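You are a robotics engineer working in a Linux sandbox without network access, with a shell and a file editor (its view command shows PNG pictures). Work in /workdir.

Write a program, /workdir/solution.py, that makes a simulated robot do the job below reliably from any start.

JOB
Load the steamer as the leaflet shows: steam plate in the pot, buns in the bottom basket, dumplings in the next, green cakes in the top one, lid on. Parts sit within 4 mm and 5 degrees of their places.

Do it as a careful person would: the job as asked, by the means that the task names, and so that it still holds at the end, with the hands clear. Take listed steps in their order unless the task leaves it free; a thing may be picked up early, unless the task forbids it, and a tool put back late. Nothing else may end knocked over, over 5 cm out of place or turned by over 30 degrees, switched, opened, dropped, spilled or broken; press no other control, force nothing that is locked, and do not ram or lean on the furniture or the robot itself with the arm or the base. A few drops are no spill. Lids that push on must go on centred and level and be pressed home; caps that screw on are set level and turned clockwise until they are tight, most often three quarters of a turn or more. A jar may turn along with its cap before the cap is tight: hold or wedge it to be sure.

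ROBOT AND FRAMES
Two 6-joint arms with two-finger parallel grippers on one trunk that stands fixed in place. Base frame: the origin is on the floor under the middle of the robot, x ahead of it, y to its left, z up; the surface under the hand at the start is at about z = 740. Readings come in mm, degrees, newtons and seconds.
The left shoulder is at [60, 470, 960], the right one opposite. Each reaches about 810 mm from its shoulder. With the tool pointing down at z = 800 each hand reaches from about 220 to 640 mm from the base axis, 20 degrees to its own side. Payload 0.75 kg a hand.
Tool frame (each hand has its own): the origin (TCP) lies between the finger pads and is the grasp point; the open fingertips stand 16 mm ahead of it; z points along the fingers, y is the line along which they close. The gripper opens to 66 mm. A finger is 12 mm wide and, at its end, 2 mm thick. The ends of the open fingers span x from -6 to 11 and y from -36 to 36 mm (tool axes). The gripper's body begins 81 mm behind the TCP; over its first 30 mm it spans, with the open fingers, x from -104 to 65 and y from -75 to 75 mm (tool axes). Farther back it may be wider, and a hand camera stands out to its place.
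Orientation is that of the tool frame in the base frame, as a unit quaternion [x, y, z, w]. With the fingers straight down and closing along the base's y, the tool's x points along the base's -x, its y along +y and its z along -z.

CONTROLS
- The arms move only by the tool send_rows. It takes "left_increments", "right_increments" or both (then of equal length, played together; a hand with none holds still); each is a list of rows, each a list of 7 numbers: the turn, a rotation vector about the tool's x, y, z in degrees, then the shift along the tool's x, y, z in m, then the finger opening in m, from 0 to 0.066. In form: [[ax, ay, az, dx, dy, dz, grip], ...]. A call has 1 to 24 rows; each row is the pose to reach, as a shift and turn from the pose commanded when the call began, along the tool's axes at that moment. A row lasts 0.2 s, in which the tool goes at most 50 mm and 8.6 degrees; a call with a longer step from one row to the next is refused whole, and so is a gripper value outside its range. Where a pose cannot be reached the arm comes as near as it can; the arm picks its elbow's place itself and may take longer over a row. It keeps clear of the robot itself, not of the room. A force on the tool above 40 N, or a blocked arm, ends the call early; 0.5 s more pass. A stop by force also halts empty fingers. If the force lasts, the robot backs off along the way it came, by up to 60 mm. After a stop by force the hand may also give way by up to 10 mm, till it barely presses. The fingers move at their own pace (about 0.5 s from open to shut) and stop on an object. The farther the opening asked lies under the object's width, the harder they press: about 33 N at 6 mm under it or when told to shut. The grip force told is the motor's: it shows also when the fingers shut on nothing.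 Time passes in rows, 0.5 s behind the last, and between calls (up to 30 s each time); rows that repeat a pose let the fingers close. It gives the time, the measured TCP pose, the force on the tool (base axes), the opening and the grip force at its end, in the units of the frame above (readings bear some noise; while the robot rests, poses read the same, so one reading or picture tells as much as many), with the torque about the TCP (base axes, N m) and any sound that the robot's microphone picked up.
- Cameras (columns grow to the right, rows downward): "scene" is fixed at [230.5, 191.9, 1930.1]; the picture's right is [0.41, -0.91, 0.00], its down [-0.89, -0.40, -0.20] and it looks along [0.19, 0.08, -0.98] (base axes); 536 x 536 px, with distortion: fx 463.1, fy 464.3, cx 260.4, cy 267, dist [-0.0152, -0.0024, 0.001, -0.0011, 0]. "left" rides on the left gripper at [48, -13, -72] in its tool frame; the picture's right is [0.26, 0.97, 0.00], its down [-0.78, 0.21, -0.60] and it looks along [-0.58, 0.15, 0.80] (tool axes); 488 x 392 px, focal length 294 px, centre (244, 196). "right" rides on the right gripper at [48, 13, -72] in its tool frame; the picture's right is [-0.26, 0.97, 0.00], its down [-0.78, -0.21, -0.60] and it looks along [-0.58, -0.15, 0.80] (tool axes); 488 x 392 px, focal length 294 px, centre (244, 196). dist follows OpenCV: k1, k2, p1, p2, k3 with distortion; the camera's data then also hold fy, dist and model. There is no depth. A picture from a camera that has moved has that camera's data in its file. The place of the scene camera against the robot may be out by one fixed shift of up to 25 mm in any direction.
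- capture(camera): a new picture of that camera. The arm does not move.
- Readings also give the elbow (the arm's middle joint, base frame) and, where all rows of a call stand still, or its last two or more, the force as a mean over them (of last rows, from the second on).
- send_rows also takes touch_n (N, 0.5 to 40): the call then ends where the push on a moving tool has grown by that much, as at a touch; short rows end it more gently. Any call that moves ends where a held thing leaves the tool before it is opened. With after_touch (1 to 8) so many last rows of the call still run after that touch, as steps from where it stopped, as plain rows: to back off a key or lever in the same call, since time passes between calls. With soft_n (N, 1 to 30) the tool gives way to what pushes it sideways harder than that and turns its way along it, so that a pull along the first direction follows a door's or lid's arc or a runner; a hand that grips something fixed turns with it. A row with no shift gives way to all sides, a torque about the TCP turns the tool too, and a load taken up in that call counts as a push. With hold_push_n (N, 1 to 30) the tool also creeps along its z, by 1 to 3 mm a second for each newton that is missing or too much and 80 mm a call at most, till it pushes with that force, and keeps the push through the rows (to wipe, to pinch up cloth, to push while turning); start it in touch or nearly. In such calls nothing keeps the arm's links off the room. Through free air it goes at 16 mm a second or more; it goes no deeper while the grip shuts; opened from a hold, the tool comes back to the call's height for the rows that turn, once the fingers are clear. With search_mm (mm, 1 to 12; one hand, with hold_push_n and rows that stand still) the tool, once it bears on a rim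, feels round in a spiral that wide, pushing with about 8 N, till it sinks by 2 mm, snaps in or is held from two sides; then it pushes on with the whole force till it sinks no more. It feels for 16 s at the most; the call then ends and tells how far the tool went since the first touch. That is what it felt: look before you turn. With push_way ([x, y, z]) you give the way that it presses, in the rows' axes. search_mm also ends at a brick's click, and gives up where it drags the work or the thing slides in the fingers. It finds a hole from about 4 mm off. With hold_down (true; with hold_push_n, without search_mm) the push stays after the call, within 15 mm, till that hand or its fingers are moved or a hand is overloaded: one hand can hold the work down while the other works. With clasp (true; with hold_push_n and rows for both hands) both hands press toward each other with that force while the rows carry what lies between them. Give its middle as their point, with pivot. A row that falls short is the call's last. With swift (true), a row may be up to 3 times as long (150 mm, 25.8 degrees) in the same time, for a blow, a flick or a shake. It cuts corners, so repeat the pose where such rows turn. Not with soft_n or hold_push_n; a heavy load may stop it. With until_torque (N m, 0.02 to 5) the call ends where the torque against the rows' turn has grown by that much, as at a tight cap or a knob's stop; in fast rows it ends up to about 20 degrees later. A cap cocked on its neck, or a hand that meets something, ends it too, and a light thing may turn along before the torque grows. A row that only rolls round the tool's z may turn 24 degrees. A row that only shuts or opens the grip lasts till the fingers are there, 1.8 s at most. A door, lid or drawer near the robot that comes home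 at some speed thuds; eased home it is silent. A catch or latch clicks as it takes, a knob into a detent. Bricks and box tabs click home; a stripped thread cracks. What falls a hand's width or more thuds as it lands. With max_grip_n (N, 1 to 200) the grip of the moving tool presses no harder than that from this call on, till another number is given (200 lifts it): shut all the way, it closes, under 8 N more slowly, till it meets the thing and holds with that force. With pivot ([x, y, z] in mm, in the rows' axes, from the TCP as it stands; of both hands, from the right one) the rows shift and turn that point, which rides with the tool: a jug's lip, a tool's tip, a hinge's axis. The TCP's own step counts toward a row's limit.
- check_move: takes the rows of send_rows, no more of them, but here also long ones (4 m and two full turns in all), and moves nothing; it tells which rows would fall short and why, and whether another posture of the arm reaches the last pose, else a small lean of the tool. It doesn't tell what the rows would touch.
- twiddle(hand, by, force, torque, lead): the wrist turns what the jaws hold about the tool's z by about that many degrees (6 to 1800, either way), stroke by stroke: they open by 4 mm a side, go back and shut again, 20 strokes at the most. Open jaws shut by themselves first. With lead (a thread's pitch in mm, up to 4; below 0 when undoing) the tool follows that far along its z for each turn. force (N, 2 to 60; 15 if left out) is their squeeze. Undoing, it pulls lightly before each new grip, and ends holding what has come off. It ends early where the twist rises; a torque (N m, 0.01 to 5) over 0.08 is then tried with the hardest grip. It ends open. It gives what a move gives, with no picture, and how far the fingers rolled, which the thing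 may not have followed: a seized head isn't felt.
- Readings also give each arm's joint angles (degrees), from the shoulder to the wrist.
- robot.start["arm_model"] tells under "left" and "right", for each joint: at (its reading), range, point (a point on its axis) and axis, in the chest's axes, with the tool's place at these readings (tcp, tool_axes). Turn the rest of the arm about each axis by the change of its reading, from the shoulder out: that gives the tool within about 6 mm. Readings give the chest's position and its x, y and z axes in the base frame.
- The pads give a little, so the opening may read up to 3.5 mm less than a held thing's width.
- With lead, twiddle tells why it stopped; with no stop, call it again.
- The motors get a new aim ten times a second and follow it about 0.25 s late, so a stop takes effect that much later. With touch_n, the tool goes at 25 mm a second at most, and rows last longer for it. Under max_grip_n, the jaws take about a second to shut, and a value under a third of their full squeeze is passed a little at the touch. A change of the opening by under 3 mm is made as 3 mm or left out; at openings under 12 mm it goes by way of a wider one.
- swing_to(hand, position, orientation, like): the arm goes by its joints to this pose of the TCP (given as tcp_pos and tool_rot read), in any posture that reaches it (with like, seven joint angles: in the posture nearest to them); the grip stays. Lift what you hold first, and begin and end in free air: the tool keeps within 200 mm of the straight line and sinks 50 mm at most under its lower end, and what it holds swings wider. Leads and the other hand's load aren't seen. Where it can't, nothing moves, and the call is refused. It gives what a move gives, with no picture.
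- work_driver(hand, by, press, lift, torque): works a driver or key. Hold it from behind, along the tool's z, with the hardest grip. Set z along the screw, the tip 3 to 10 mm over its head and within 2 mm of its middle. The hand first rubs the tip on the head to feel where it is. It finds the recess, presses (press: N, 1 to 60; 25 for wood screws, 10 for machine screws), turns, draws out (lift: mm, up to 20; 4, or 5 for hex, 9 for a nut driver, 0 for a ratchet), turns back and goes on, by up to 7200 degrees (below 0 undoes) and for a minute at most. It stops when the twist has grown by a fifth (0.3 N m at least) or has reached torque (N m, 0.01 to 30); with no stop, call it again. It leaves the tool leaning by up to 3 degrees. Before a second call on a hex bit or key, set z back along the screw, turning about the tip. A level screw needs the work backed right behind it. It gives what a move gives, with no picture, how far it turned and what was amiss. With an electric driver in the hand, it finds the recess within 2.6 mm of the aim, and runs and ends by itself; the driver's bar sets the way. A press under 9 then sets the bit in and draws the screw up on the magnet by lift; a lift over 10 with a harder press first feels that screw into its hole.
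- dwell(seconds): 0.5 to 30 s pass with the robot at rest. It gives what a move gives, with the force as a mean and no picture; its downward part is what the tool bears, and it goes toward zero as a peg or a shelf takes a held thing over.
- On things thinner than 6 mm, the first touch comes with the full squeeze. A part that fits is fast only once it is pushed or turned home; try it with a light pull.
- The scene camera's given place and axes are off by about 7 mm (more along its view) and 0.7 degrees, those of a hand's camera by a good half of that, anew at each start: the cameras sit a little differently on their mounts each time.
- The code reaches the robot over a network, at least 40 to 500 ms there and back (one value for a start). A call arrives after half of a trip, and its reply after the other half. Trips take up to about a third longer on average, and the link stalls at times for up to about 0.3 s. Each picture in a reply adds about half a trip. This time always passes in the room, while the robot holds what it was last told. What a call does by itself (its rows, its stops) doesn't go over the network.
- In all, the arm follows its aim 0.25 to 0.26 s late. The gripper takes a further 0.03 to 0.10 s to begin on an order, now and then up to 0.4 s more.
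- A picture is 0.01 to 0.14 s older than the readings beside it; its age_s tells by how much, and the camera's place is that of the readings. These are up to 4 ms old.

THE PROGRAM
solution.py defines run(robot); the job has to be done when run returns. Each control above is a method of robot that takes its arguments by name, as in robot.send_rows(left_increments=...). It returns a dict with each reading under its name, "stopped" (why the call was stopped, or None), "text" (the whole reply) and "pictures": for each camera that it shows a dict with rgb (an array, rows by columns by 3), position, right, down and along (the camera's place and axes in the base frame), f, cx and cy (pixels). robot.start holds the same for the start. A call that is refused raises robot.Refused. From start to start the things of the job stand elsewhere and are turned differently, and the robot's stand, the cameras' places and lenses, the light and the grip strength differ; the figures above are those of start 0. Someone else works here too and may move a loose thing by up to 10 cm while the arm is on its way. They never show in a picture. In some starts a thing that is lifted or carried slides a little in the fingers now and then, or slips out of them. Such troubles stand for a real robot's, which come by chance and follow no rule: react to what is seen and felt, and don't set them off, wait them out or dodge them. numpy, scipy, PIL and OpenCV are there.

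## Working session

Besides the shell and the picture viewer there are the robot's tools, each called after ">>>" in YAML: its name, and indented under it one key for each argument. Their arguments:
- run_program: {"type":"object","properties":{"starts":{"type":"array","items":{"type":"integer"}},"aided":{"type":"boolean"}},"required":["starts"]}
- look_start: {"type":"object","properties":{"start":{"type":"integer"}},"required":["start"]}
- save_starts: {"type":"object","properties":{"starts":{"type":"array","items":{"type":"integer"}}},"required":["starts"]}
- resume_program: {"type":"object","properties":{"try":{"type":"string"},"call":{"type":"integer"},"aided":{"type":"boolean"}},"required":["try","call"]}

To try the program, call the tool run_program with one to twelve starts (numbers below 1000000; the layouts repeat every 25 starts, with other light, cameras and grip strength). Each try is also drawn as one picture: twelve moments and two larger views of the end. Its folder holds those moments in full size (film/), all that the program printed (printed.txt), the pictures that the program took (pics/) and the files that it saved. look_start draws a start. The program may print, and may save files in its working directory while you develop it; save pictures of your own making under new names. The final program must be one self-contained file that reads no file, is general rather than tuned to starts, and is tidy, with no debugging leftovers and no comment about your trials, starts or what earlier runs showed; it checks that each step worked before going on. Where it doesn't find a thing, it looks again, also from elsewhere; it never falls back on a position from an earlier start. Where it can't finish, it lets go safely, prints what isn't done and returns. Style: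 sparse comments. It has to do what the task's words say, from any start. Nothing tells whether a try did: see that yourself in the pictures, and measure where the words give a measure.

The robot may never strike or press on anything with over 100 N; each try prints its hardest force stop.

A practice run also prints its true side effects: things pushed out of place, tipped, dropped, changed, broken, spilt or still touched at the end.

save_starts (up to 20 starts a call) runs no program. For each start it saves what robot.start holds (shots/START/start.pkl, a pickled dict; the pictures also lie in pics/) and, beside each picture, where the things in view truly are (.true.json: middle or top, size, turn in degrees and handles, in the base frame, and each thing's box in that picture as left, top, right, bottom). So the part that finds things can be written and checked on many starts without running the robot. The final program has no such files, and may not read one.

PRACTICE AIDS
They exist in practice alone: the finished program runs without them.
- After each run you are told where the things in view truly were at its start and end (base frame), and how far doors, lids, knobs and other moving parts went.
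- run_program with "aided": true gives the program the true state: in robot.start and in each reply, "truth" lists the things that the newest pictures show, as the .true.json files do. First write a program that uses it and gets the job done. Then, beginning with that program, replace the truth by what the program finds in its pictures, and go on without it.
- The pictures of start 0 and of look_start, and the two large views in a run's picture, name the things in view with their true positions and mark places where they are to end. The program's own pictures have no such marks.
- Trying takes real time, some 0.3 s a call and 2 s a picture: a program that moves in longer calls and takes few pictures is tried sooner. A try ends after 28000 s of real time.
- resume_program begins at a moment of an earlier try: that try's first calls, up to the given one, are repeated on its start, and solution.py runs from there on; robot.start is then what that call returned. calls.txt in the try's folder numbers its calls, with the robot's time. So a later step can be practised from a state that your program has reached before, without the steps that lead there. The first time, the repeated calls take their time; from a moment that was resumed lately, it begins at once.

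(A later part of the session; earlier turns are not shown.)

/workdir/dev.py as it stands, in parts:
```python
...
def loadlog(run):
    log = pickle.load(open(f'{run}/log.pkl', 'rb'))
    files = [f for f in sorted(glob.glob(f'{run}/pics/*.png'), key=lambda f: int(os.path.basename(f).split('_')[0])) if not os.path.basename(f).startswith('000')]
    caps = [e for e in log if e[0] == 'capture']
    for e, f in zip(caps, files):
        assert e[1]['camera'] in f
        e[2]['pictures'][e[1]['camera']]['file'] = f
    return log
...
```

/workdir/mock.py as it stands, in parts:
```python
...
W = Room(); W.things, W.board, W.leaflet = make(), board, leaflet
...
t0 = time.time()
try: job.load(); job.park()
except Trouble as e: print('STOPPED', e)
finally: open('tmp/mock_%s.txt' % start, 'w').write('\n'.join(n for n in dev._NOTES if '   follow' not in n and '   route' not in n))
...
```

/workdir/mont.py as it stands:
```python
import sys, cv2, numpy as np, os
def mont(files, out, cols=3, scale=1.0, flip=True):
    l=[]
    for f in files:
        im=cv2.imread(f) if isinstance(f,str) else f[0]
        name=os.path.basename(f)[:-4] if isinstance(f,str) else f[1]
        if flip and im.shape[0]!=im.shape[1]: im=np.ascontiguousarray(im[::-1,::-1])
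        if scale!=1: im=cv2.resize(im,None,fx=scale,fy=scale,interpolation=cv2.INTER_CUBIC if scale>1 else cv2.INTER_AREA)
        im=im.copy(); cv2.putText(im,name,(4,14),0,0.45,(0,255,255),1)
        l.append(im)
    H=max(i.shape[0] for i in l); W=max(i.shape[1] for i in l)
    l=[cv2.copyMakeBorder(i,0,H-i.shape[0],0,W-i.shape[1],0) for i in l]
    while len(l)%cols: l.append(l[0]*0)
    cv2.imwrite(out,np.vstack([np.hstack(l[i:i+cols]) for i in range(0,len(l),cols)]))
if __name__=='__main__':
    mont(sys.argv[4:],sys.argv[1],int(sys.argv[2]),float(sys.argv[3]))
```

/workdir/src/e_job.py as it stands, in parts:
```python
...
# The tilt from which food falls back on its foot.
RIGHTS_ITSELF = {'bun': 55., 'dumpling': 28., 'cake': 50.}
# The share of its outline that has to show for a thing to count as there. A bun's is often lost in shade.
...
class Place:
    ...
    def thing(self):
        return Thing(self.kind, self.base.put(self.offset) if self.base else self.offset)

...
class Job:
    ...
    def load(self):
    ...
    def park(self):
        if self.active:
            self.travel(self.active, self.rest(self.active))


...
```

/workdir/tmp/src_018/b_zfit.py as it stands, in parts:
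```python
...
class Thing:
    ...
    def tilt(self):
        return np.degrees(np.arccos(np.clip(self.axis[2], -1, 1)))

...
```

>>> run_program:
  starts: [0,1,2,4,6,13]
  aided: true

```text
start 0: the program ran to its end; ended at 158 s after 68 calls; force stops 0; side effects: none; picture: runs/019_start0/film.png
truly, at the start (base frame, mm): steamer pot middle [565.0, 300.0, 788.0], turned -30.0 degrees; steam plate middle [681.0, -119.0, 751.0], turned 92.0 degrees; bamboo steamer basket middle [581.0, 515.0, 766.0], turned -94.0 degrees; frozen white bun middle [319.0, 315.0, 764.0], turned -166.0 degrees; frozen white bun middle [412.0, 321.0, 764.0], turned -53.0 degrees; frozen white bun middle [334.0, 242.0, 764.0], turned -16.0 degrees; frozen white bun middle [412.0, 242.0, 764.0], turned 21.0 degrees; bamboo steamer basket middle [479.0, 775.0, 766.0], turned -164.0 degrees; frozen yellow dumpling middle [501.0, -67.0, 756.0], turned -134.0 degrees; frozen yellow dumpling middle [432.0, 113.0, 764.0], turned -155.0 degrees; frozen yellow dumpling middle [346.0, 110.0, 764.0], turned 79.0 degrees; frozen yellow dumpling middle [378.0, -213.0, 756.0], turned -37.0 degrees; frozen yellow dumpling middle [393.0, 8.0, 764.0], turned -125.0 degrees; bamboo steamer basket middle [375.0, 495.0, 766.0], turned -40.0 degrees; frozen green rice cake middle [283.0, 108.0, 755.0], turned -98.0 degrees; frozen green rice cake middle [303.0, -42.0, 758.0], turned -26.0 degrees
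truly, at the end (base frame, mm): steamer pot middle [565.0, 300.0, 788.0], turned -30.0 degrees; steam plate middle [681.0, -119.0, 751.0], turned 92.0 degrees; bamboo steamer basket middle [581.0, 515.0, 766.0], turned -94.0 degrees; frozen white bun middle [319.0, 315.0, 764.0], turned -166.0 degrees; frozen white bun middle [412.0, 321.0, 764.0], turned -53.0 degrees; frozen white bun middle [334.0, 242.0, 764.0], turned -16.0 degrees; frozen white bun middle [412.0, 242.0, 764.0], turned 21.0 degrees; bamboo steamer basket middle [479.0, 775.0, 766.0], turned -164.0 degrees; frozen yellow dumpling middle [501.0, -67.0, 756.0], turned -134.0 degrees; frozen yellow dumpling middle [432.0, 113.0, 764.0], turned -155.0 degrees; frozen yellow dumpling middle [346.0, 110.0, 764.0], turned 79.0 degrees; frozen yellow dumpling middle [378.0, -213.0, 756.0], turned -37.0 degrees; frozen yellow dumpling middle [393.0, 8.0, 764.0], turned -125.0 degrees; bamboo steamer basket middle [375.0, 495.0, 766.0], turned -40.0 degrees; frozen green rice cake middle [283.0, 108.0, 755.0], turned -98.0 degrees; frozen green rice cake middle [303.0, -42.0, 758.0], turned -26.0 degrees
Traceback (most recent call last):
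  File "solution.py", line 1785, in run
    try: _run(spy)
         ~~~~^^^^^
  File "solution.py", line 1741, in run
    cost, arm, there, _ = opts[opts[0][0] > 40]
                          ~~~~^^^^^^^^^^^^^^^^^
TypeError: list indices must be integers or slices, not numpy.bool

calls 69 real 213 cpu 35

start 1: the program ran to its end; ended at 135 s after 68 calls; force stops 0; side effects: none; picture: runs/019_start1/film.png
truly, at the start (base frame, mm): steamer pot middle [515.0, 200.0, 788.0], turned -30.0 degrees; steam plate middle [567.0, -215.0, 751.0], turned 94.0 degrees; bamboo steamer basket middle [553.0, 427.0, 766.0], turned -89.0 degrees; frozen white bun middle [233.0, 223.0, 761.0], turned -155.0 degrees; frozen white bun middle [362.0, 221.0, 764.0], turned -53.0 degrees; frozen white bun middle [261.0, 121.0, 764.0], turned 85.0 degrees; frozen white bun middle [362.0, 142.0, 764.0], turned 21.0 degrees; bamboo steamer basket middle [412.0, 643.0, 766.0], turned -86.0 degrees; frozen yellow dumpling middle [456.0, -273.0, 756.0], turned 10.0 degrees; frozen yellow dumpling middle [362.0, 71.0, 764.0], turned -53.0 degrees; frozen yellow dumpling middle [230.0, 49.0, 756.0], turned 113.0 degrees; frozen yellow dumpling middle [287.0, 1.0, 764.0], turned -175.0 degrees; frozen yellow dumpling middle [299.0, -136.0, 764.0], turned 118.0 degrees; bamboo steamer basket middle [325.0, 395.0, 766.0], turned -40.0 degrees; frozen green rice cake middle [362.0, -71.0, 758.0], turned -90.0 degrees; frozen green rice cake middle [237.0, -134.0, 755.0], turned -13.0 degrees
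truly, at the end (base frame, mm): steamer pot middle [515.0, 200.0, 788.0], turned -30.0 degrees; steam plate middle [567.0, -215.0, 751.0], turned 94.0 degrees; bamboo steamer basket middle [553.0, 427.0, 766.0], turned -89.0 degrees; frozen white bun middle [233.0, 223.0, 761.0], turned -155.0 degrees; frozen white bun middle [362.0, 221.0, 764.0], turned -53.0 degrees; frozen white bun middle [261.0, 121.0, 764.0], turned 85.0 degrees; frozen white bun middle [362.0, 142.0, 764.0], turned 21.0 degrees; bamboo steamer basket middle [412.0, 643.0, 766.0], turned -86.0 degrees; frozen yellow dumpling middle [456.0, -273.0, 756.0], turned 10.0 degrees; frozen yellow dumpling middle [362.0, 71.0, 764.0], turned -53.0 degrees; frozen yellow dumpling middle [230.0, 49.0, 756.0], turned 113.0 degrees; frozen yellow dumpling middle [287.0, 1.0, 764.0], turned -175.0 degrees; frozen yellow dumpling middle [299.0, -136.0, 764.0], turned 118.0 degrees; bamboo steamer basket middle [325.0, 395.0, 766.0], turned -40.0 degrees; frozen green rice cake middle [362.0, -71.0, 758.0], turned -90.0 degrees; frozen green rice cake middle [237.0, -134.0, 755.0], turned -13.0 degrees
Traceback (most recent call last):
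  File "solution.py", line 1785, in run
    try: _run(spy)
         ~~~~^^^^^
  File "solution.py", line 1741, in run
    cost, arm, there, _ = opts[opts[0][0] > 40]
                          ~~~~^^^^^^^^^^^^^^^^^
TypeError: list indices must be integers or slices, not numpy.bool

calls 69 real 189 cpu 43

start 2: the program ran to its end; ended at 149 s after 68 calls; force stops 0; side effects: none; picture: runs/019_start2/film.png
truly, at the start (base frame, mm): steamer pot middle [565.0, 300.0, 788.0], turned -30.0 degrees; steam plate middle [599.0, -88.0, 751.0], turned -170.0 degrees; bamboo steamer basket middle [619.0, 540.0, 766.0], turned -88.0 degrees; frozen white bun middle [328.0, 328.0, 764.0], turned -91.0 degrees; frozen white bun middle [406.0, 326.0, 764.0], turned -54.0 degrees; frozen white bun middle [327.0, 249.0, 764.0], turned -17.0 degrees; frozen white bun middle [405.0, 247.0, 764.0], turned 20.0 degrees; bamboo steamer basket middle [591.0, 777.0, 766.0], turned 146.0 degrees; frozen yellow dumpling middle [344.0, -10.0, 764.0], turned 92.0 degrees; frozen yellow dumpling middle [403.0, 176.0, 764.0], turned -54.0 degrees; frozen yellow dumpling middle [477.0, -37.0, 756.0], turned -46.0 degrees; frozen yellow dumpling middle [333.0, -266.0, 756.0], turned -73.0 degrees; bamboo steamer basket middle [384.0, 501.0, 766.0], turned -36.0 degrees; frozen green rice cake middle [352.0, -74.0, 758.0], turned -135.0 degrees; frozen green rice cake middle [420.0, -114.0, 758.0], turned -93.0 degrees; frozen green rice cake middle [462.0, -201.0, 750.0], turned 134.0 degrees
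truly, at the end (base frame, mm): steamer pot middle [565.0, 300.0, 788.0], turned -30.0 degrees; steam plate middle [599.0, -88.0, 751.0], turned -170.0 degrees; bamboo steamer basket middle [619.0, 540.0, 766.0], turned -88.0 degrees; frozen white bun middle [328.0, 328.0, 764.0], turned -91.0 degrees; frozen white bun middle [406.0, 326.0, 764.0], turned -54.0 degrees; frozen white bun middle [327.0, 249.0, 764.0], turned -17.0 degrees; frozen white bun middle [405.0, 247.0, 764.0], turned 20.0 degrees; bamboo steamer basket middle [591.0, 777.0, 766.0], turned 146.0 degrees; frozen yellow dumpling middle [344.0, -10.0, 764.0], turned 92.0 degrees; frozen yellow dumpling middle [403.0, 176.0, 764.0], turned -54.0 degrees; frozen yellow dumpling middle [304.0, 105.0, 764.0], turned -58.0 degrees; frozen yellow dumpling middle [477.0, -37.0, 756.0], turned -46.0 degrees; frozen yellow dumpling middle [333.0, -266.0, 756.0], turned -73.0 degrees; bamboo steamer basket middle [384.0, 501.0, 766.0], turned -36.0 degrees; frozen green rice cake middle [352.0, -74.0, 758.0], turned -135.0 degrees; frozen green rice cake middle [420.0, -114.0, 758.0], turned -93.0 degrees
Traceback (most recent call last):
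  File "solution.py", line 1785, in run
    try: _run(spy)
         ~~~~^^^^^
  File "solution.py", line 1741, in run
    cost, arm, there, _ = opts[opts[0][0] > 40]
                          ~~~~^^^^^^^^^^^^^^^^^
TypeError: list indices must be integers or slices, not numpy.bool

calls 69 real 232 cpu 47

start 4: the program ran to its end; ended at 145 s after 68 calls; force stops 0; side effects: none; picture: runs/019_start4/film.png
truly, at the start (base frame, mm): steamer pot middle [565.0, 200.0, 788.0], turned -30.0 degrees; steam plate middle [635.0, -263.0, 751.0], turned -104.0 degrees; bamboo steamer basket middle [595.0, 433.0, 766.0], turned -87.0 degrees; frozen white bun middle [334.0, 221.0, 764.0], turned -90.0 degrees; frozen white bun middle [412.0, 221.0, 764.0], turned -53.0 degrees; frozen white bun middle [334.0, 142.0, 764.0], turned -16.0 degrees; frozen white bun middle [412.0, 142.0, 764.0], turned 21.0 degrees; bamboo steamer basket middle [575.0, 667.0, 766.0], turned -128.0 degrees; frozen yellow dumpling middle [318.0, 76.0, 764.0], turned -20.0 degrees; frozen yellow dumpling middle [412.0, 71.0, 764.0], turned -53.0 degrees; frozen yellow dumpling middle [349.0, -33.0, 764.0], turned 110.0 degrees; frozen yellow dumpling middle [412.0, 0.0, 764.0], turned 21.0 degrees; frozen yellow dumpling middle [344.0, -105.0, 764.0], turned -160.0 degrees; bamboo steamer basket middle [375.0, 395.0, 766.0], turned -40.0 degrees; frozen green rice cake middle [421.0, -80.0, 758.0], turned 74.0 degrees; frozen green rice cake middle [342.0, -183.0, 758.0], turned -40.0 degrees
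truly, at the end (base frame, mm): steamer pot middle [565.0, 200.0, 788.0], turned -30.0 degrees; steam plate middle [635.0, -263.0, 751.0], turned -104.0 degrees; bamboo steamer basket middle [595.0, 433.0, 766.0], turned -87.0 degrees; frozen white bun middle [334.0, 221.0, 764.0], turned -90.0 degrees; frozen white bun middle [412.0, 221.0, 764.0], turned -53.0 degrees; frozen white bun middle [334.0, 142.0, 764.0], turned -16.0 degrees; frozen white bun middle [412.0, 142.0, 764.0], turned 21.0 degrees; bamboo steamer basket middle [575.0, 667.0, 766.0], turned -128.0 degrees; frozen yellow dumpling middle [318.0, 76.0, 764.0], turned -20.0 degrees; frozen yellow dumpling middle [412.0, 71.0, 764.0], turned -53.0 degrees; frozen yellow dumpling middle [349.0, -33.0, 764.0], turned 110.0 degrees; frozen yellow dumpling middle [412.0, 0.0, 764.0], turned 21.0 degrees; frozen yellow dumpling middle [344.0, -105.0, 764.0], turned -160.0 degrees; bamboo steamer basket middle [375.0, 395.0, 766.0], turned -40.0 degrees; frozen green rice cake middle [421.0, -80.0, 758.0], turned 74.0 degrees; frozen green rice cake middle [342.0, -183.0, 758.0], turned -40.0 degrees
Traceback (most recent call last):
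  File "solution.py", line 1785, in run
    try: _run(spy)
         ~~~~^^^^^
  File "solution.py", line 1741, in run
    cost, arm, there, _ = opts[opts[0][0] > 40]
                          ~~~~^^^^^^^^^^^^^^^^^
TypeError: list indices must be integers or slices, not numpy.bool

calls 69 real 197 cpu 31

start 6: the program ran to its end; ended at 152 s after 68 calls; force stops 0; side effects: none; picture: runs/019_start6/film.png
truly, at the start (base frame, mm): steamer pot middle [565.0, 150.0, 788.0], turned -30.0 degrees; steam plate middle [660.0, -238.0, 751.0], turned -164.0 degrees; bamboo steamer basket middle [570.0, 355.0, 766.0], turned -90.0 degrees; frozen white bun middle [328.0, 171.0, 764.0], turned -89.0 degrees; frozen white bun middle [406.0, 172.0, 764.0], turned -52.0 degrees; frozen white bun middle [281.0, 58.0, 761.0], turned 94.0 degrees; frozen white bun middle [407.0, 93.0, 764.0], turned 22.0 degrees; bamboo steamer basket middle [553.0, 541.0, 766.0], turned -48.0 degrees; frozen yellow dumpling middle [339.0, -177.0, 764.0], turned -53.0 degrees; frozen yellow dumpling middle [409.0, 22.0, 764.0], turned -52.0 degrees; frozen yellow dumpling middle [354.0, -49.0, 764.0], turned -92.0 degrees; frozen yellow dumpling middle [280.0, -244.0, 756.0], turned -83.0 degrees; frozen yellow dumpling middle [341.0, -341.0, 756.0], turned -76.0 degrees; bamboo steamer basket middle [375.0, 345.0, 766.0], turned -40.0 degrees; frozen green rice cake middle [411.0, -120.0, 758.0], turned -89.0 degrees; frozen green rice cake middle [282.0, -35.0, 755.0], turned 14.0 degrees
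truly, at the end (base frame, mm): steamer pot middle [565.0, 150.0, 788.0], turned -30.0 degrees; steam plate middle [660.0, -238.0, 751.0], turned -164.0 degrees; bamboo steamer basket middle [570.0, 355.0, 766.0], turned -90.0 degrees; frozen white bun middle [328.0, 171.0, 764.0], turned -89.0 degrees; frozen white bun middle [406.0, 172.0, 764.0], turned -52.0 degrees; frozen white bun middle [281.0, 58.0, 761.0], turned 94.0 degrees; frozen white bun middle [407.0, 93.0, 764.0], turned 22.0 degrees; bamboo steamer basket middle [553.0, 541.0, 766.0], turned -48.0 degrees; frozen yellow dumpling middle [339.0, -177.0, 764.0], turned -53.0 degrees; frozen yellow dumpling middle [409.0, 22.0, 764.0], turned -52.0 degrees; frozen yellow dumpling middle [354.0, -49.0, 764.0], turned -92.0 degrees; frozen yellow dumpling middle [280.0, -244.0, 756.0], turned -83.0 degrees; frozen yellow dumpling middle [341.0, -341.0, 756.0], turned -76.0 degrees; bamboo steamer basket middle [375.0, 345.0, 766.0], turned -40.0 degrees; frozen green rice cake middle [411.0, -120.0, 758.0], turned -89.0 degrees; frozen green rice cake middle [282.0, -35.0, 755.0], turned 14.0 degrees
Traceback (most recent call last):
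  File "solution.py", line 1785, in run
    try: _run(spy)
         ~~~~^^^^^
  File "solution.py", line 1741, in run
    cost, arm, there, _ = opts[opts[0][0] > 40]
                          ~~~~^^^^^^^^^^^^^^^^^
TypeError: list indices must be integers or slices, not numpy.bool

calls 69 real 203 cpu 37

start 13: the program ran to its end; ended at 170 s after 68 calls; force stops 0; side effects: none; picture: runs/019_start13/film.png
truly, at the start (base frame, mm): steamer pot middle [627.0, 270.0, 788.0], turned 177.0 degrees; steam plate middle [668.0, -128.0, 751.0], turned 177.0 degrees; bamboo steamer basket middle [641.0, 496.0, 766.0], turned 91.0 degrees; frozen white bun middle [378.0, 277.0, 764.0], turned -90.0 degrees; frozen white bun middle [456.0, 278.0, 764.0], turned -53.0 degrees; frozen white bun middle [378.0, 198.0, 764.0], turned -16.0 degrees; frozen white bun middle [456.0, 199.0, 764.0], turned 21.0 degrees; bamboo steamer basket middle [480.0, 713.0, 766.0], turned -79.0 degrees; frozen yellow dumpling middle [379.0, 127.0, 764.0], turned -90.0 degrees; frozen yellow dumpling middle [457.0, 128.0, 764.0], turned -53.0 degrees; frozen yellow dumpling middle [330.0, 68.0, 761.0], turned 103.0 degrees; frozen yellow dumpling middle [457.0, 57.0, 764.0], turned 21.0 degrees; frozen yellow dumpling middle [557.0, -303.0, 756.0], turned -127.0 degrees; bamboo steamer basket middle [426.0, 486.0, 766.0], turned 8.0 degrees; frozen green rice cake middle [480.0, -8.0, 758.0], turned 102.0 degrees; frozen green rice cake middle [372.0, -10.0, 758.0], turned -31.0 degrees
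truly, at the end (base frame, mm): steamer pot middle [627.0, 270.0, 788.0], turned 177.0 degrees; steam plate middle [668.0, -128.0, 751.0], turned 177.0 degrees; bamboo steamer basket middle [641.0, 496.0, 766.0], turned 91.0 degrees; frozen white bun middle [378.0, 277.0, 764.0], turned -90.0 degrees; frozen white bun middle [456.0, 278.0, 764.0], turned -53.0 degrees; frozen white bun middle [378.0, 198.0, 764.0], turned -16.0 degrees; frozen white bun middle [456.0, 199.0, 764.0], turned 21.0 degrees; bamboo steamer basket middle [480.0, 713.0, 766.0], turned -79.0 degrees; frozen yellow dumpling middle [379.0, 127.0, 764.0], turned -90.0 degrees; frozen yellow dumpling middle [457.0, 128.0, 764.0], turned -53.0 degrees; frozen yellow dumpling middle [330.0, 68.0, 761.0], turned 103.0 degrees; frozen yellow dumpling middle [457.0, 57.0, 764.0], turned 21.0 degrees; frozen yellow dumpling middle [557.0, -303.0, 756.0], turned -127.0 degrees; bamboo steamer basket middle [426.0, 486.0, 766.0], turned 8.0 degrees; frozen green rice cake middle [480.0, -8.0, 758.0], turned 102.0 degrees; frozen green rice cake middle [372.0, -10.0, 758.0], turned -31.0 degrees
Traceback (most recent call last):
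  File "solution.py", line 1785, in run
    try: _run(spy)
         ~~~~^^^^^
  File "solution.py", line 1741, in run
    cost, arm, there, _ = opts[opts[0][0] > 40]
                          ~~~~^^^^^^^^^^^^^^^^^
TypeError: list indices must be integers or slices, not numpy.bool

calls 69 real 231 cpu 40
```

```bash
cd /workdir && sed -i 's/opts\[opts\[0\]\[0\] > 40\]/opts[int(opts[0][0] > 40)]/' probes/tumble.py && python3 - <<'E'
s=open('/workdir/mock.py').read()
s=s.replace("try: job.load(); job.park()\n","""if os.environ.get('PROBE'):
    class SPY:
        class log:
            def __class_getitem__(c, k): return [(0, 0, dict(truth=[dict(name=t.kind, centre=t.middle, tilt=round(t.tilt)) for t in W.things]))]
    g = dict(vars(dev), Job=lambda r: job, SPY=SPY); exec(open('probes/' + os.environ['PROBE']).read(), g); job.load = lambda: g['run'](robot)
try: job.load(); job.park()
""")
open('/workdir/mock.py','w').write(s)
E
(PROBE=tumble.py timeout 560 python3 mock.py 13 2>&1 | tail -25) & (PROBE=tumble.py timeout 560 python3 mock.py 0 2>&1 | tail -25); wait
```

```text
Traceback (most recent call last):
  File "/workdir/mock.py", line 94, in <module>
    try: job.load(); job.park()
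         ~~~~~~~~^^
  File "/workdir/mock.py", line 93, in <lambda>
    g = dict(vars(dev), Job=lambda r: job, SPY=SPY); exec(open('probes/' + os.environ['PROBE']).read(), g); job.load = lambda: g['run'](robot)
                                                                                                                               ~~~~~~~~^^^^^^^
  File "<string>", line 26, in run
  File "/workdir/src/e_job.py", line 528, in relay
    ways += [(35., 105., 0.)] * (thing.tilt > 135) + [(70., thing.tilt, 0.)]
            ~~~~~~~~~~~~~~~~~~^~~~~~~~~~~~~~~~~~~~
TypeError: can't multiply sequence by non-int of type 'numpy.bool'
Traceback (most recent call last):
  File "/workdir/mock.py", line 94, in <module>
    try: job.load(); job.park()
         ~~~~~~~~^^
  File "/workdir/mock.py", line 93, in <lambda>
    g = dict(vars(dev), Job=lambda r: job, SPY=SPY); exec(open('probes/' + os.environ['PROBE']).read(), g); job.load = lambda: g['run'](robot)
                                                                                                                               ~~~~~~~~^^^^^^^
  File "<string>", line 26, in run
  File "/workdir/src/e_job.py", line 528, in relay
    ways += [(35., 105., 0.)] * (thing.tilt > 135) + [(70., thing.tilt, 0.)]
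            ~~~~~~~~~~~~~~~~~~^~~~~~~~~~~~~~~~~~~~
TypeError: can't multiply sequence by non-int of type 'numpy.bool'
```

```bash
cd /workdir && sed -i 's/return np.degrees(np.arccos(np.clip(self.axis\[2\], -1, 1)))/return float(np.degrees(np.arccos(np.clip(self.axis[2], -1, 1))))/' src/b_zfit.py && 
(PROBE=tumble.py timeout 560 python3 mock.py 13 2>&1 | tail -25) & (sleep 1; cd /workdir; PROBE=tumble.py timeout 560 python3 mock.py 0 2>&1 | tail -25); wait; grep 'relay\|TRANS' /workdir/tmp/mock_13.txt | cut -c1-100 | head -50
```

```text
cake tip90:90/90 d0 | r@0 25.00:0/0 d0
dumpling tip90:90/90 d0 tip165:180/180 d0 | r@0 105.00:90/90 d0 r@0 14.00:0/0 d0
bun tip75:180/180 d0 | l@0 105.00:180/180 d0 l@0 105.00:180/180 d0 l@0 105.00:180/180 d0 l@0 105.00:180/180 d0 l@0 105.00:180/180 d0
dumpling tip90:90/90 d0 | l@0 14.00:0/0 d0
cake tip90:90/90 d0 tip170:180/180 d0 | l@0 105.00:90/90 d0 l@0 25.00:0/0 d0
dumpling tip42:90/90 d0 | l@0 14.00:0/0 d0
0 left ['steam plate', 'bottom basket', 'buns', 'middle basket', 'dumplings', 'top basket', 'cakes', 'lid'] calls 525 transfers 20 worst puts [1.47, 1.5, 1.51] 384s
cake tip90:90/90 d0 | r@0 25.00:0/0 d0
dumpling tip90:90/90 d0 tip165:180/180 d0 | l@0 105.00:90/90 d0 l@0 28.00:0/0 d0
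bun tip75:180/180 d0 | l@0 105.00:180/180 d0 l@0 105.00:180/180 d0 l@0 105.00:180/180 d0 l@0 105.00:180/180 d0 l@0 105.00:180/180 d0
dumpling tip90:90/90 d0 | r@0 14.00:0/0 d0
cake tip90:90/90 d0 tip170:180/180 d0 | l@0 105.00:90/90 d0 l@0 50.00:90/90 d0 l@0 25.00:0/0 d0
dumpling tip42:90/90 d0 | l@0 14.00:0/0 d0
13 left ['steam plate', 'bottom basket', 'buns', 'middle basket', 'dumplings', 'top basket', 'cakes', 'lid'] calls 551 transfers 21 worst puts [3.14, 3.43, 4.95] 390s
0   relay cake 90 2.00 8.78 right [390. -96. 748.] []
0   relay cake 90 12.00 8.15 right [390. -96. 748.] []
0 TRANSFER right cake [ 491.2 -121.3  748.5] [390. -96. 748.] 90
0   relay cake 25.00 0.00 7.70 right [402. -96. 748.] []
0 TRANSFER right cake [390.6 -97.1 767.4] [402. -96. 748.] 25.00
0   relay dumpling 90 2.00 11.72 left [462. 132. 748.] []
0   relay dumpling 90 12.00 9.21 left [462. 132. 748.] []
0 TRANSFER left dumpling [457.  130.8 746.6] [462. 132. 748.] 90
0   relay dumpling 165 2.00 12.07 left [522. 156. 740.] []
0   relay dumpling 165 12.00 10.75 left [462. 132. 748.] []
0 TRANSFER left dumpling [462.  132.8 766. ] [522. 156. 740.] 165
0   relay dumpling 14.00 0.00 inf None None []
0   relay dumpling 28.00 0.00 220632.49 left [414. 348. 740.] []
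0   relay dumpling 28.00 10.00 220421.34 left [414. 348. 740.] []
0   relay dumpling 28.00 22.00 220489.29 left [414. 348. 740.] []
0   relay dumpling 105.00 0.00 9.99 left [522. 156. 740.] []
0 TRANSFER left dumpling [518.5 152.2 770.3] [522. 156. 740.] 105.00
0   relay dumpling 14.00 0.00 30.73 left [438. 120. 748.] []
0   relay dumpling 28.00 0.00 13.94 left [522. 156. 740.] []
0 TRANSFER left dumpling [520.5 154.4 758. ] [522. 156. 740.] 28.00
0   relay bun 75 2.00 11.84 left [450. 276. 748.] []
0   relay bun 75 12.00 9.36 left [450. 276. 748.] []
0 TRANSFER left bun [455.6 281.  746.8] [450. 276. 748.] 75
0   relay bun 27.50 0.00 220738.98 left [498. 372. 740.] []
0   relay bun 55.00 0.00 483.30 left [450. 276. 748.] []
0   relay bun 55.00 10.00 183.81 left [450. 276. 748.] []
0   relay bun 55.00 22.00 36.08 left [450. 276. 748.] []
0   relay bun 105.00 0.00 10.97 left [474. 348. 740.] []
0 TRANSFER left bun [452.6 259.8 780. ] [474. 348. 740.] 105.00
0   relay bun 27.50 0.00 220737.00 left [498. 372. 740.] []
0   relay bun 55.00 0.00 4024.57 left [450. 276. 748.] []
0   relay bun 55.00 10.00 194.28 left [450. 276. 748.] []
0   relay bun 55.00 22.00 46.55 left [450. 276. 748.] []
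0   relay bun 105.00 0.00 10.73 left [474. 348. 740.] []
0 TRANSFER left bun [481.  362.9 772. ] [474. 348. 740.] 105.00
0   relay bun 27.50 0.00 220737.15 left [498. 372. 740.] []
0   relay bun 55.00 0.00 4023.71 left [450. 276. 748.] []
0   relay bun 55.00 10.00 193.42 left [450. 276. 748.] []
0   relay bun 55.00 22.00 45.69 left [450. 276. 748.] []
0   relay bun 105.00 0.00 10.70 left [474. 348. 740.] []
0 TRANSFER left bun [480.5 363.2 772. ] [474. 348. 740.] 105.00
0   relay bun 27.50 0.00 220737.08 left [498. 372. 740.] []
0   relay bun 55.00 0.00 4024.88 left [450. 276. 748.] []
0   relay bun 55.00 10.00 194.59 left [450. 276. 748.] []
0   relay bun 55.00 22.00 46.86 left [450. 276. 748.] []
0   relay bun 105.00 0.00 10.74 left [474. 348. 740.] []
0 TRANSFER left bun [480.7 361.4 772. ] [474. 348. 740.] 105.00
0   relay bun 27.50 0.00 220736.92 left [498. 372. 740.] []
0   relay bun 55.00 0.00 4023.83 left [450. 276. 748.] []
0   relay bun 55.00 10.00 193.54 left [450. 276. 748.] []
```

```bash
cd /workdir && python3 - <<'E'
def sub(f, a, b, n=1):
    s = open(f).read(); assert s.count(a) >= 1, a; assert n == 0 or s.count(a) == n, (a, s.count(a)); open(f, 'w').write(s.replace(a, b))
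e = 'src/e_job.py'
sub(e, "{'bun': 55., 'dumpling': 28., 'cake': 50.}", "{'bun': 66., 'dumpling': 28., 'cake': 50.}")
sub(e, "ways += [(35., 105., 0.)] * (thing.tilt > 135) + [(70., thing.tilt, 0.)]", "ways += [(35., 100., 0.)] * (thing.tilt > 135 and thing.kind != 'bun') + [(100., thing.tilt, 0.)]")
E
./build.sh tumble.py
```

```text
(no output)
```

>>> run_program:
  starts: [0,1,2,4,6,13]
  aided: true

```text
start 0: the program ran to its end; ended at 1111 s after 387 calls; force stops 0; side effects: none; picture: runs/020_start0/film.png
truly, at the start (base frame, mm): steamer pot middle [565.0, 300.0, 788.0], turned -30.0 degrees; steam plate middle [681.0, -119.0, 751.0], turned 92.0 degrees; bamboo steamer basket middle [581.0, 515.0, 766.0], turned -94.0 degrees; frozen white bun middle [319.0, 315.0, 764.0], turned -166.0 degrees; frozen white bun middle [412.0, 321.0, 764.0], turned -53.0 degrees; frozen white bun middle [334.0, 242.0, 764.0], turned -16.0 degrees; frozen white bun middle [412.0, 242.0, 764.0], turned 21.0 degrees; bamboo steamer basket middle [479.0, 775.0, 766.0], turned -164.0 degrees; frozen yellow dumpling middle [501.0, -67.0, 756.0], turned -134.0 degrees; frozen yellow dumpling middle [432.0, 113.0, 764.0], turned -155.0 degrees; frozen yellow dumpling middle [346.0, 110.0, 764.0], turned 79.0 degrees; frozen yellow dumpling middle [378.0, -213.0, 756.0], turned -37.0 degrees; frozen yellow dumpling middle [393.0, 8.0, 764.0], turned -125.0 degrees; bamboo steamer basket middle [375.0, 495.0, 766.0], turned -40.0 degrees; frozen green rice cake middle [283.0, 108.0, 755.0], turned -98.0 degrees; frozen green rice cake middle [303.0, -42.0, 758.0], turned -26.0 degrees
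truly, at the end (base frame, mm): steamer pot middle [569.0, 247.0, 788.0], turned -29.0 degrees; steam plate middle [681.0, -119.0, 751.0], turned 92.0 degrees; bamboo steamer basket middle [581.0, 515.0, 766.0], turned -94.0 degrees; frozen white bun middle [319.0, 315.0, 764.0], turned -166.0 degrees; frozen white bun middle [412.0, 321.0, 764.0], turned -53.0 degrees; frozen white bun middle [334.0, 242.0, 764.0], turned -16.0 degrees; frozen white bun middle [419.0, 180.0, 764.0], turned -135.0 degrees; bamboo steamer basket middle [479.0, 775.0, 766.0], turned -164.0 degrees; frozen yellow dumpling middle [487.0, -58.0, 756.0], turned -10.0 degrees; frozen yellow dumpling middle [432.0, 113.0, 764.0], turned -155.0 degrees; frozen yellow dumpling middle [346.0, 110.0, 764.0], turned 79.0 degrees; frozen yellow dumpling middle [335.0, -52.0, 764.0], turned 87.0 degrees; frozen yellow dumpling middle [385.0, -3.0, 764.0], turned 163.0 degrees; bamboo steamer basket middle [375.0, 495.0, 766.0], turned -40.0 degrees; frozen green rice cake middle [283.0, 108.0, 755.0], turned -98.0 degrees; frozen green rice cake middle [347.0, 49.0, 758.0], turned 99.0 degrees
cake (a cake is gone from its place) |
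dumpling tip90:91/92 d7 tip165:180/176 d8 | l@150 100.00:91/96 d7 l@176 14.00:0/1 d6
bun tip75:158/161 d7 | l@227 66.00:0/8 d8
dumpling tip90:91/93 d4 | r@281 14.00:0/0 d6
cake (the cake slipped out of the fingers) | r@330 25.00:0/1 d6
dumpling tip42:0/1 d7 |
calls 388 real 1279 cpu 219

start 1: the program ran to its end; ended at 804 s after 313 calls; force stops 0; side effects: none; picture: runs/020_start1/film.png
truly, at the start (base frame, mm): steamer pot middle [515.0, 200.0, 788.0], turned -30.0 degrees; steam plate middle [567.0, -215.0, 751.0], turned 94.0 degrees; bamboo steamer basket middle [553.0, 427.0, 766.0], turned -89.0 degrees; frozen white bun middle [233.0, 223.0, 761.0], turned -155.0 degrees; frozen white bun middle [362.0, 221.0, 764.0], turned -53.0 degrees; frozen white bun middle [261.0, 121.0, 764.0], turned 85.0 degrees; frozen white bun middle [362.0, 142.0, 764.0], turned 21.0 degrees; bamboo steamer basket middle [412.0, 643.0, 766.0], turned -86.0 degrees; frozen yellow dumpling middle [456.0, -273.0, 756.0], turned 10.0 degrees; frozen yellow dumpling middle [362.0, 71.0, 764.0], turned -53.0 degrees; frozen yellow dumpling middle [230.0, 49.0, 756.0], turned 113.0 degrees; frozen yellow dumpling middle [287.0, 1.0, 764.0], turned -175.0 degrees; frozen yellow dumpling middle [299.0, -136.0, 764.0], turned 118.0 degrees; bamboo steamer basket middle [325.0, 395.0, 766.0], turned -40.0 degrees; frozen green rice cake middle [362.0, -71.0, 758.0], turned -90.0 degrees; frozen green rice cake middle [237.0, -134.0, 755.0], turned -13.0 degrees
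truly, at the end (base frame, mm): steamer pot middle [515.0, 200.0, 788.0], turned -30.0 degrees; steam plate middle [567.0, -215.0, 751.0], turned 94.0 degrees; bamboo steamer basket middle [553.0, 427.0, 766.0], turned -89.0 degrees; frozen white bun middle [233.0, 223.0, 761.0], turned -155.0 degrees; frozen white bun middle [362.0, 221.0, 764.0], turned -53.0 degrees; frozen white bun middle [261.0, 121.0, 764.0], turned 85.0 degrees; frozen white bun middle [362.0, 142.0, 764.0], turned 21.0 degrees; bamboo steamer basket middle [412.0, 643.0, 766.0], turned -86.0 degrees; frozen yellow dumpling middle [353.0, 0.0, 764.0], turned 71.0 degrees; frozen yellow dumpling middle [362.0, 71.0, 764.0], turned -53.0 degrees; frozen yellow dumpling middle [277.0, -28.0, 764.0], turned -94.0 degrees; frozen yellow dumpling middle [299.0, -136.0, 764.0], turned 118.0 degrees; bamboo steamer basket middle [325.0, 395.0, 766.0], turned -40.0 degrees; frozen green rice cake middle [361.0, -74.0, 758.0], turned -169.0 degrees; frozen green rice cake middle [236.0, -134.0, 755.0], turned -13.0 degrees; frozen green rice cake middle [347.0, 39.0, 767.0], turned -71.0 degrees
dumpling tip90:91/90 d6 | r@99 14.00:0/0 d6
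cake (a cake is gone from its place) |
dumpling tip36:0/0 d6 |
bun (the bun had been moved) |
cake tip60:0/0 d6 |
dumpling (a dumpling is gone from its place) |
calls 314 real 989 cpu 161

start 2: the program ran to its end; ended at 1220 s after 445 calls; force stops 0; side effects: none; picture: runs/020_start2/film.png
truly, at the start (base frame, mm): steamer pot middle [565.0, 300.0, 788.0], turned -30.0 degrees; steam plate middle [599.0, -88.0, 751.0], turned -170.0 degrees; bamboo steamer basket middle [619.0, 540.0, 766.0], turned -88.0 degrees; frozen white bun middle [328.0, 328.0, 764.0], turned -91.0 degrees; frozen white bun middle [406.0, 326.0, 764.0], turned -54.0 degrees; frozen white bun middle [327.0, 249.0, 764.0], turned -17.0 degrees; frozen white bun middle [405.0, 247.0, 764.0], turned 20.0 degrees; bamboo steamer basket middle [591.0, 777.0, 766.0], turned 146.0 degrees; frozen yellow dumpling middle [344.0, -10.0, 764.0], turned 92.0 degrees; frozen yellow dumpling middle [403.0, 176.0, 764.0], turned -54.0 degrees; frozen yellow dumpling middle [477.0, -37.0, 756.0], turned -46.0 degrees; frozen yellow dumpling middle [333.0, -266.0, 756.0], turned -73.0 degrees; bamboo steamer basket middle [384.0, 501.0, 766.0], turned -36.0 degrees; frozen green rice cake middle [352.0, -74.0, 758.0], turned -135.0 degrees; frozen green rice cake middle [420.0, -114.0, 758.0], turned -93.0 degrees; frozen green rice cake middle [462.0, -201.0, 750.0], turned 134.0 degrees
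truly, at the end (base frame, mm): steamer pot middle [565.0, 300.0, 788.0], turned -30.0 degrees; steam plate middle [599.0, -88.0, 751.0], turned -170.0 degrees; bamboo steamer basket middle [619.0, 540.0, 766.0], turned -88.0 degrees; frozen white bun middle [328.0, 328.0, 764.0], turned -91.0 degrees; frozen white bun middle [406.0, 326.0, 764.0], turned -54.0 degrees; frozen white bun middle [336.0, 228.0, 764.0], turned 79.0 degrees; frozen white bun middle [405.0, 247.0, 764.0], turned 20.0 degrees; bamboo steamer basket middle [591.0, 777.0, 766.0], turned 146.0 degrees; frozen yellow dumpling middle [344.0, -10.0, 764.0], turned 92.0 degrees; frozen yellow dumpling middle [403.0, 176.0, 764.0], turned -54.0 degrees; frozen yellow dumpling middle [321.0, 141.0, 764.0], turned -50.0 degrees; frozen yellow dumpling middle [481.0, -35.0, 756.0], turned -46.0 degrees; frozen yellow dumpling middle [336.0, 71.0, 764.0], turned 27.0 degrees; bamboo steamer basket middle [384.0, 501.0, 766.0], turned -36.0 degrees; frozen green rice cake middle [352.0, -74.0, 758.0], turned -135.0 degrees; frozen green rice cake middle [408.0, 5.0, 767.0], turned -21.0 degrees
dumpling tip90:91/93 d11 | l@97 14.00:0/1 d9
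cake (a cake is gone from its place) |
dumpling (a pose is out of reach) |
bun tip90:87/88 d9 tip170:180/177 d8 | l@232 66.00:0/168 d11 l@257 66.00:141/143 d8 l@282 66.00:0/5 d8
cake tip60:90/1 d95 |
dumpling tip90:91/94 d10 tip165:180/177 d11 | l@391 100.00:91/94 d9 l@416 14.00:0/0 d9
calls 446 real 1417 cpu 290

start 4: the program ran to its end; ended at 1000 s after 367 calls; force stops 0; side effects: none; picture: runs/020_start4/film.png
truly, at the start (base frame, mm): steamer pot middle [565.0, 200.0, 788.0], turned -30.0 degrees; steam plate middle [635.0, -263.0, 751.0], turned -104.0 degrees; bamboo steamer basket middle [595.0, 433.0, 766.0], turned -87.0 degrees; frozen white bun middle [334.0, 221.0, 764.0], turned -90.0 degrees; frozen white bun middle [412.0, 221.0, 764.0], turned -53.0 degrees; frozen white bun middle [334.0, 142.0, 764.0], turned -16.0 degrees; frozen white bun middle [412.0, 142.0, 764.0], turned 21.0 degrees; bamboo steamer basket middle [575.0, 667.0, 766.0], turned -128.0 degrees; frozen yellow dumpling middle [318.0, 76.0, 764.0], turned -20.0 degrees; frozen yellow dumpling middle [412.0, 71.0, 764.0], turned -53.0 degrees; frozen yellow dumpling middle [349.0, -33.0, 764.0], turned 110.0 degrees; frozen yellow dumpling middle [412.0, 0.0, 764.0], turned 21.0 degrees; frozen yellow dumpling middle [344.0, -105.0, 764.0], turned -160.0 degrees; bamboo steamer basket middle [375.0, 395.0, 766.0], turned -40.0 degrees; frozen green rice cake middle [421.0, -80.0, 758.0], turned 74.0 degrees; frozen green rice cake middle [342.0, -183.0, 758.0], turned -40.0 degrees
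truly, at the end (base frame, mm): steamer pot middle [565.0, 200.0, 788.0], turned -30.0 degrees; steam plate middle [635.0, -263.0, 751.0], turned -104.0 degrees; bamboo steamer basket middle [595.0, 433.0, 766.0], turned -87.0 degrees; frozen white bun middle [322.0, 238.0, 764.0], turned 15.0 degrees; frozen white bun middle [412.0, 221.0, 764.0], turned -53.0 degrees; frozen white bun middle [334.0, 142.0, 764.0], turned -16.0 degrees; frozen white bun middle [390.0, 121.0, 764.0], turned 21.0 degrees; bamboo steamer basket middle [575.0, 667.0, 766.0], turned -128.0 degrees; frozen yellow dumpling middle [318.0, 76.0, 764.0], turned -20.0 degrees; frozen yellow dumpling middle [328.0, 13.0, 764.0], turned 115.0 degrees; frozen yellow dumpling middle [349.0, -33.0, 764.0], turned 110.0 degrees; frozen yellow dumpling middle [413.0, -2.0, 764.0], turned 18.0 degrees; frozen yellow dumpling middle [355.0, -112.0, 764.0], turned -162.0 degrees; bamboo steamer basket middle [375.0, 395.0, 766.0], turned -40.0 degrees; frozen green rice cake middle [420.0, -98.0, 768.0], turned -126.0 degrees; frozen green rice cake middle [342.0, -183.0, 758.0], turned -40.0 degrees
cake tip90:0/89 d151 | r@97 25.00:0/2 d154
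dumpling tip90:91/93 d7 tip165:180/178 d7 | r@200 100.00:91/91 d7 l@232 14.00:0/0 d5
bun tip75:0/4 d4 |
dumpling (the dumpling slipped out of the fingers) |
cake (a cake is gone from its place) |
dumpling tip42:0/1 d5 |
calls 368 real 1204 cpu 229

start 6: the program ran to its end; ended at 1755 s after 570 calls; force stops 0; side effects: none; picture: runs/020_start6/film.png
truly, at the start (base frame, mm): steamer pot middle [565.0, 150.0, 788.0], turned -30.0 degrees; steam plate middle [660.0, -238.0, 751.0], turned -164.0 degrees; bamboo steamer basket middle [570.0, 355.0, 766.0], turned -90.0 degrees; frozen white bun middle [328.0, 171.0, 764.0], turned -89.0 degrees; frozen white bun middle [406.0, 172.0, 764.0], turned -52.0 degrees; frozen white bun middle [281.0, 58.0, 761.0], turned 94.0 degrees; frozen white bun middle [407.0, 93.0, 764.0], turned 22.0 degrees; bamboo steamer basket middle [553.0, 541.0, 766.0], turned -48.0 degrees; frozen yellow dumpling middle [339.0, -177.0, 764.0], turned -53.0 degrees; frozen yellow dumpling middle [409.0, 22.0, 764.0], turned -52.0 degrees; frozen yellow dumpling middle [354.0, -49.0, 764.0], turned -92.0 degrees; frozen yellow dumpling middle [280.0, -244.0, 756.0], turned -83.0 degrees; frozen yellow dumpling middle [341.0, -341.0, 756.0], turned -76.0 degrees; bamboo steamer basket middle [375.0, 345.0, 766.0], turned -40.0 degrees; frozen green rice cake middle [411.0, -120.0, 758.0], turned -89.0 degrees; frozen green rice cake middle [282.0, -35.0, 755.0], turned 14.0 degrees
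truly, at the end (base frame, mm): steamer pot middle [565.0, 150.0, 788.0], turned -30.0 degrees; steam plate middle [660.0, -238.0, 751.0], turned -164.0 degrees; bamboo steamer basket middle [570.0, 355.0, 766.0], turned -90.0 degrees; frozen white bun middle [323.0, 145.0, 764.0], turned -71.0 degrees; frozen white bun middle [406.0, 172.0, 764.0], turned -52.0 degrees; frozen white bun middle [280.0, 58.0, 761.0], turned 93.0 degrees; frozen white bun middle [407.0, 93.0, 764.0], turned 22.0 degrees; bamboo steamer basket middle [553.0, 541.0, 766.0], turned -48.0 degrees; frozen yellow dumpling middle [324.0, -178.0, 764.0], turned -103.0 degrees; frozen yellow dumpling middle [409.0, 22.0, 764.0], turned -52.0 degrees; frozen yellow dumpling middle [363.0, -46.0, 764.0], turned -45.0 degrees; frozen yellow dumpling middle [280.0, -244.0, 756.0], turned -83.0 degrees; frozen yellow dumpling middle [334.0, 11.0, 764.0], turned -102.0 degrees; bamboo steamer basket middle [375.0, 345.0, 766.0], turned -40.0 degrees; frozen green rice cake middle [390.0, -96.0, 758.0], turned -173.0 degrees; frozen green rice cake middle [282.0, -35.0, 755.0], turned 14.0 degrees
dumpling tip90:91/100 d18 | r@96 14.00:0/0 d17
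cake (a cake is gone from its place) |
dumpling tip36:0/1 d18 |
bun tip90:121/123 d12 tip170:180/3 d18 |
cake tip60:0/1 d17 |
dumpling tip90:91/94 d16 tip165:160/159 d17 | (something is in the way of the dumpling) (the dumpling does not keep still) (the dumpling does not keep still) (the dumpling does not keep still) (the dumpling does not keep still)
calls 571 real 2019 cpu 422

start 13: the program ran to its end; ended at 1304 s after 438 calls; force stops 0; side effects: none; picture: runs/020_start13/film.png
truly, at the start (base frame, mm): steamer pot middle [627.0, 270.0, 788.0], turned 177.0 degrees; steam plate middle [668.0, -128.0, 751.0], turned 177.0 degrees; bamboo steamer basket middle [641.0, 496.0, 766.0], turned 91.0 degrees; frozen white bun middle [378.0, 277.0, 764.0], turned -90.0 degrees; frozen white bun middle [456.0, 278.0, 764.0], turned -53.0 degrees; frozen white bun middle [378.0, 198.0, 764.0], turned -16.0 degrees; frozen white bun middle [456.0, 199.0, 764.0], turned 21.0 degrees; bamboo steamer basket middle [480.0, 713.0, 766.0], turned -79.0 degrees; frozen yellow dumpling middle [379.0, 127.0, 764.0], turned -90.0 degrees; frozen yellow dumpling middle [457.0, 128.0, 764.0], turned -53.0 degrees; frozen yellow dumpling middle [330.0, 68.0, 761.0], turned 103.0 degrees; frozen yellow dumpling middle [457.0, 57.0, 764.0], turned 21.0 degrees; frozen yellow dumpling middle [557.0, -303.0, 756.0], turned -127.0 degrees; bamboo steamer basket middle [426.0, 486.0, 766.0], turned 8.0 degrees; frozen green rice cake middle [480.0, -8.0, 758.0], turned 102.0 degrees; frozen green rice cake middle [372.0, -10.0, 758.0], turned -31.0 degrees
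truly, at the end (base frame, mm): steamer pot middle [627.0, 270.0, 788.0], turned 177.0 degrees; steam plate middle [668.0, -128.0, 751.0], turned 177.0 degrees; bamboo steamer basket middle [641.0, 496.0, 766.0], turned 91.0 degrees; frozen white bun middle [378.0, 277.0, 764.0], turned -90.0 degrees; frozen white bun middle [434.0, 349.0, 756.0], turned 155.0 degrees; frozen white bun middle [378.0, 198.0, 764.0], turned -16.0 degrees; frozen white bun middle [457.0, 195.0, 764.0], turned 19.0 degrees; bamboo steamer basket middle [480.0, 713.0, 766.0], turned -79.0 degrees; frozen yellow dumpling middle [402.0, 120.0, 764.0], turned -94.0 degrees; frozen yellow dumpling middle [506.0, 378.0, 756.0], turned -39.0 degrees; frozen yellow dumpling middle [330.0, 68.0, 761.0], turned 103.0 degrees; frozen yellow dumpling middle [461.0, 61.0, 764.0], turned 108.0 degrees; frozen yellow dumpling middle [557.0, -303.0, 756.0], turned -127.0 degrees; bamboo steamer basket middle [426.0, 486.0, 766.0], turned 8.0 degrees; frozen green rice cake middle [457.0, -46.0, 767.0], turned -144.0 degrees; frozen green rice cake middle [372.0, -10.0, 758.0], turned -31.0 degrees
cake (a cake is gone from its place) |
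dumpling tip90:91/91 d3 tip165:180/176 d6 | l@154 100.00:91/95 d3 l@180 28.00:0/1 d5
bun tip75:141/144 d4 | l@238 66.00:0/5 d4
dumpling tip90:91/86 d4 | l@292 14.00:0/0 d2
cake tip90:90/92 d80 tip170:90/173 d73 | r@375 100.00:0/3 d4
dumpling tip42:0/1 d3 |
calls 439 real 1561 cpu 280
```

```bash
cd /workdir && for s in 0 1 2 4 6 13; do echo == $s; grep -v '   follow\|   route' runs/020_start$s/notes.txt | grep -A4 'down.* 9[0-9]\.\|down.* 8[0-9]\.' | grep -A2 'SEARCH cake' | cut -c1-100 | head -9; done; cat > tmp/c8.py <<'E'
import sys; sys.path.insert(0,'/workdir')
from dev import *
log=loadlog('runs/'+sys.argv[1]); a,b=int(sys.argv[2]),int(sys.argv[3]); kind=sys.argv[4]; last=None
for i in range(a,b):
    T=sorted((t['centre'],t['tilt']) for t in log[i][2].get('truth') or [] if kind in t['name'])
    if T!=last and T: print(i,log[i][0][:4],T)
    last=T or last
E
python3 tmp/c8.py 020_start0 80 95 cake;  python3 tmp/c8.py 020_start6 140 165 cake
```

```text
== 0
86 SEARCH cake [330.2 -37.1 768.2]
96   relay dumpling 90 2.00 6.22 left [390.  12. 748.] []
96   relay dumpling 90 12.00 5.46 left [390.  12. 748.] []
== 1
169 SEARCH cake [366.6  13.4 769.3]
179   relay dumpling 36 2.00 6.28 right [354.   0. 748.] []
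179   relay dumpling 36 12.00 6.17 right [354.   0. 748.] []
== 2
140 SEARCH cake [414.6  -0.9 770.3]
150   relay dumpling 36 2.00 3.21 right [474. -12. 740.] []
150   relay dumpling 36 12.00 3.18 right [474. -12. 740.] []
== 4
85 SEARCH cake [499.   59.9 763.4]
91 found [502.4  47.3 759. ] 90.36 0.73 176
97 examined [502.   47.2 760.1] 88.57 0.72 184
--
330 SEARCH cake [413.3 -95.8 771.4]
340   relay dumpling 42 2.00 2.85 right [ 354. -108.  748.] []
340   relay dumpling 42 12.00 2.77 right [ 354. -108.  748.] []
== 6
140 SEARCH cake [366.2  47.8 769. ]
153   relay dumpling 36 2.00 4.13 right [ 342. -168.  748.] []
153   relay dumpling 36 12.00 4.09 right [ 342. -168.  748.] []
== 13
85 SEARCH cake [389.7 -96.9 768. ]
95 found [ 426.5 -295.   766.7] 8.22 0.73 84
101 examined [ 436.1 -302.2  763.3] 90.69 0.25 162
--
340 SEARCH cake [451.4 -36.  770.4]
344 found [ 398.5 -100.7  768.7] 90.19 0.73 63
350 examined [ 398.6 -101.3  768.7] 91.66 0.69 184
80 send [([283.0, 108.0, 755.0], 16), ([315.0, -41.0, 814.0], 64)]
81 send [([283.0, 108.0, 755.0], 16), ([326.0, -34.0, 818.0], 86)]
82 capt [([283.0, 108.0, 755.0], 16), ([327.0, -33.0, 819.0], 86), ([565.0, -160.0, 750.0], 0)]
83 send [([283.0, 108.0, 755.0], 16), ([327.0, -34.0, 768.0], 86), ([565.0, -160.0, 750.0], 0)]
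84 send [([283.0, 108.0, 755.0], 16), ([326.0, -33.0, 768.0], 90), ([565.0, -160.0, 750.0], 0)]
85 send [([283.0, 108.0, 755.0], 16), ([329.0, -30.0, 768.0], 90), ([565.0, -160.0, 750.0], 0)]
91 capt [([283.0, 108.0, 755.0], 16), ([329.0, -30.0, 768.0], 90)]
140 send [([282.0, -35.0, 755.0], 17), ([411.0, -120.0, 758.0], 0)]
```

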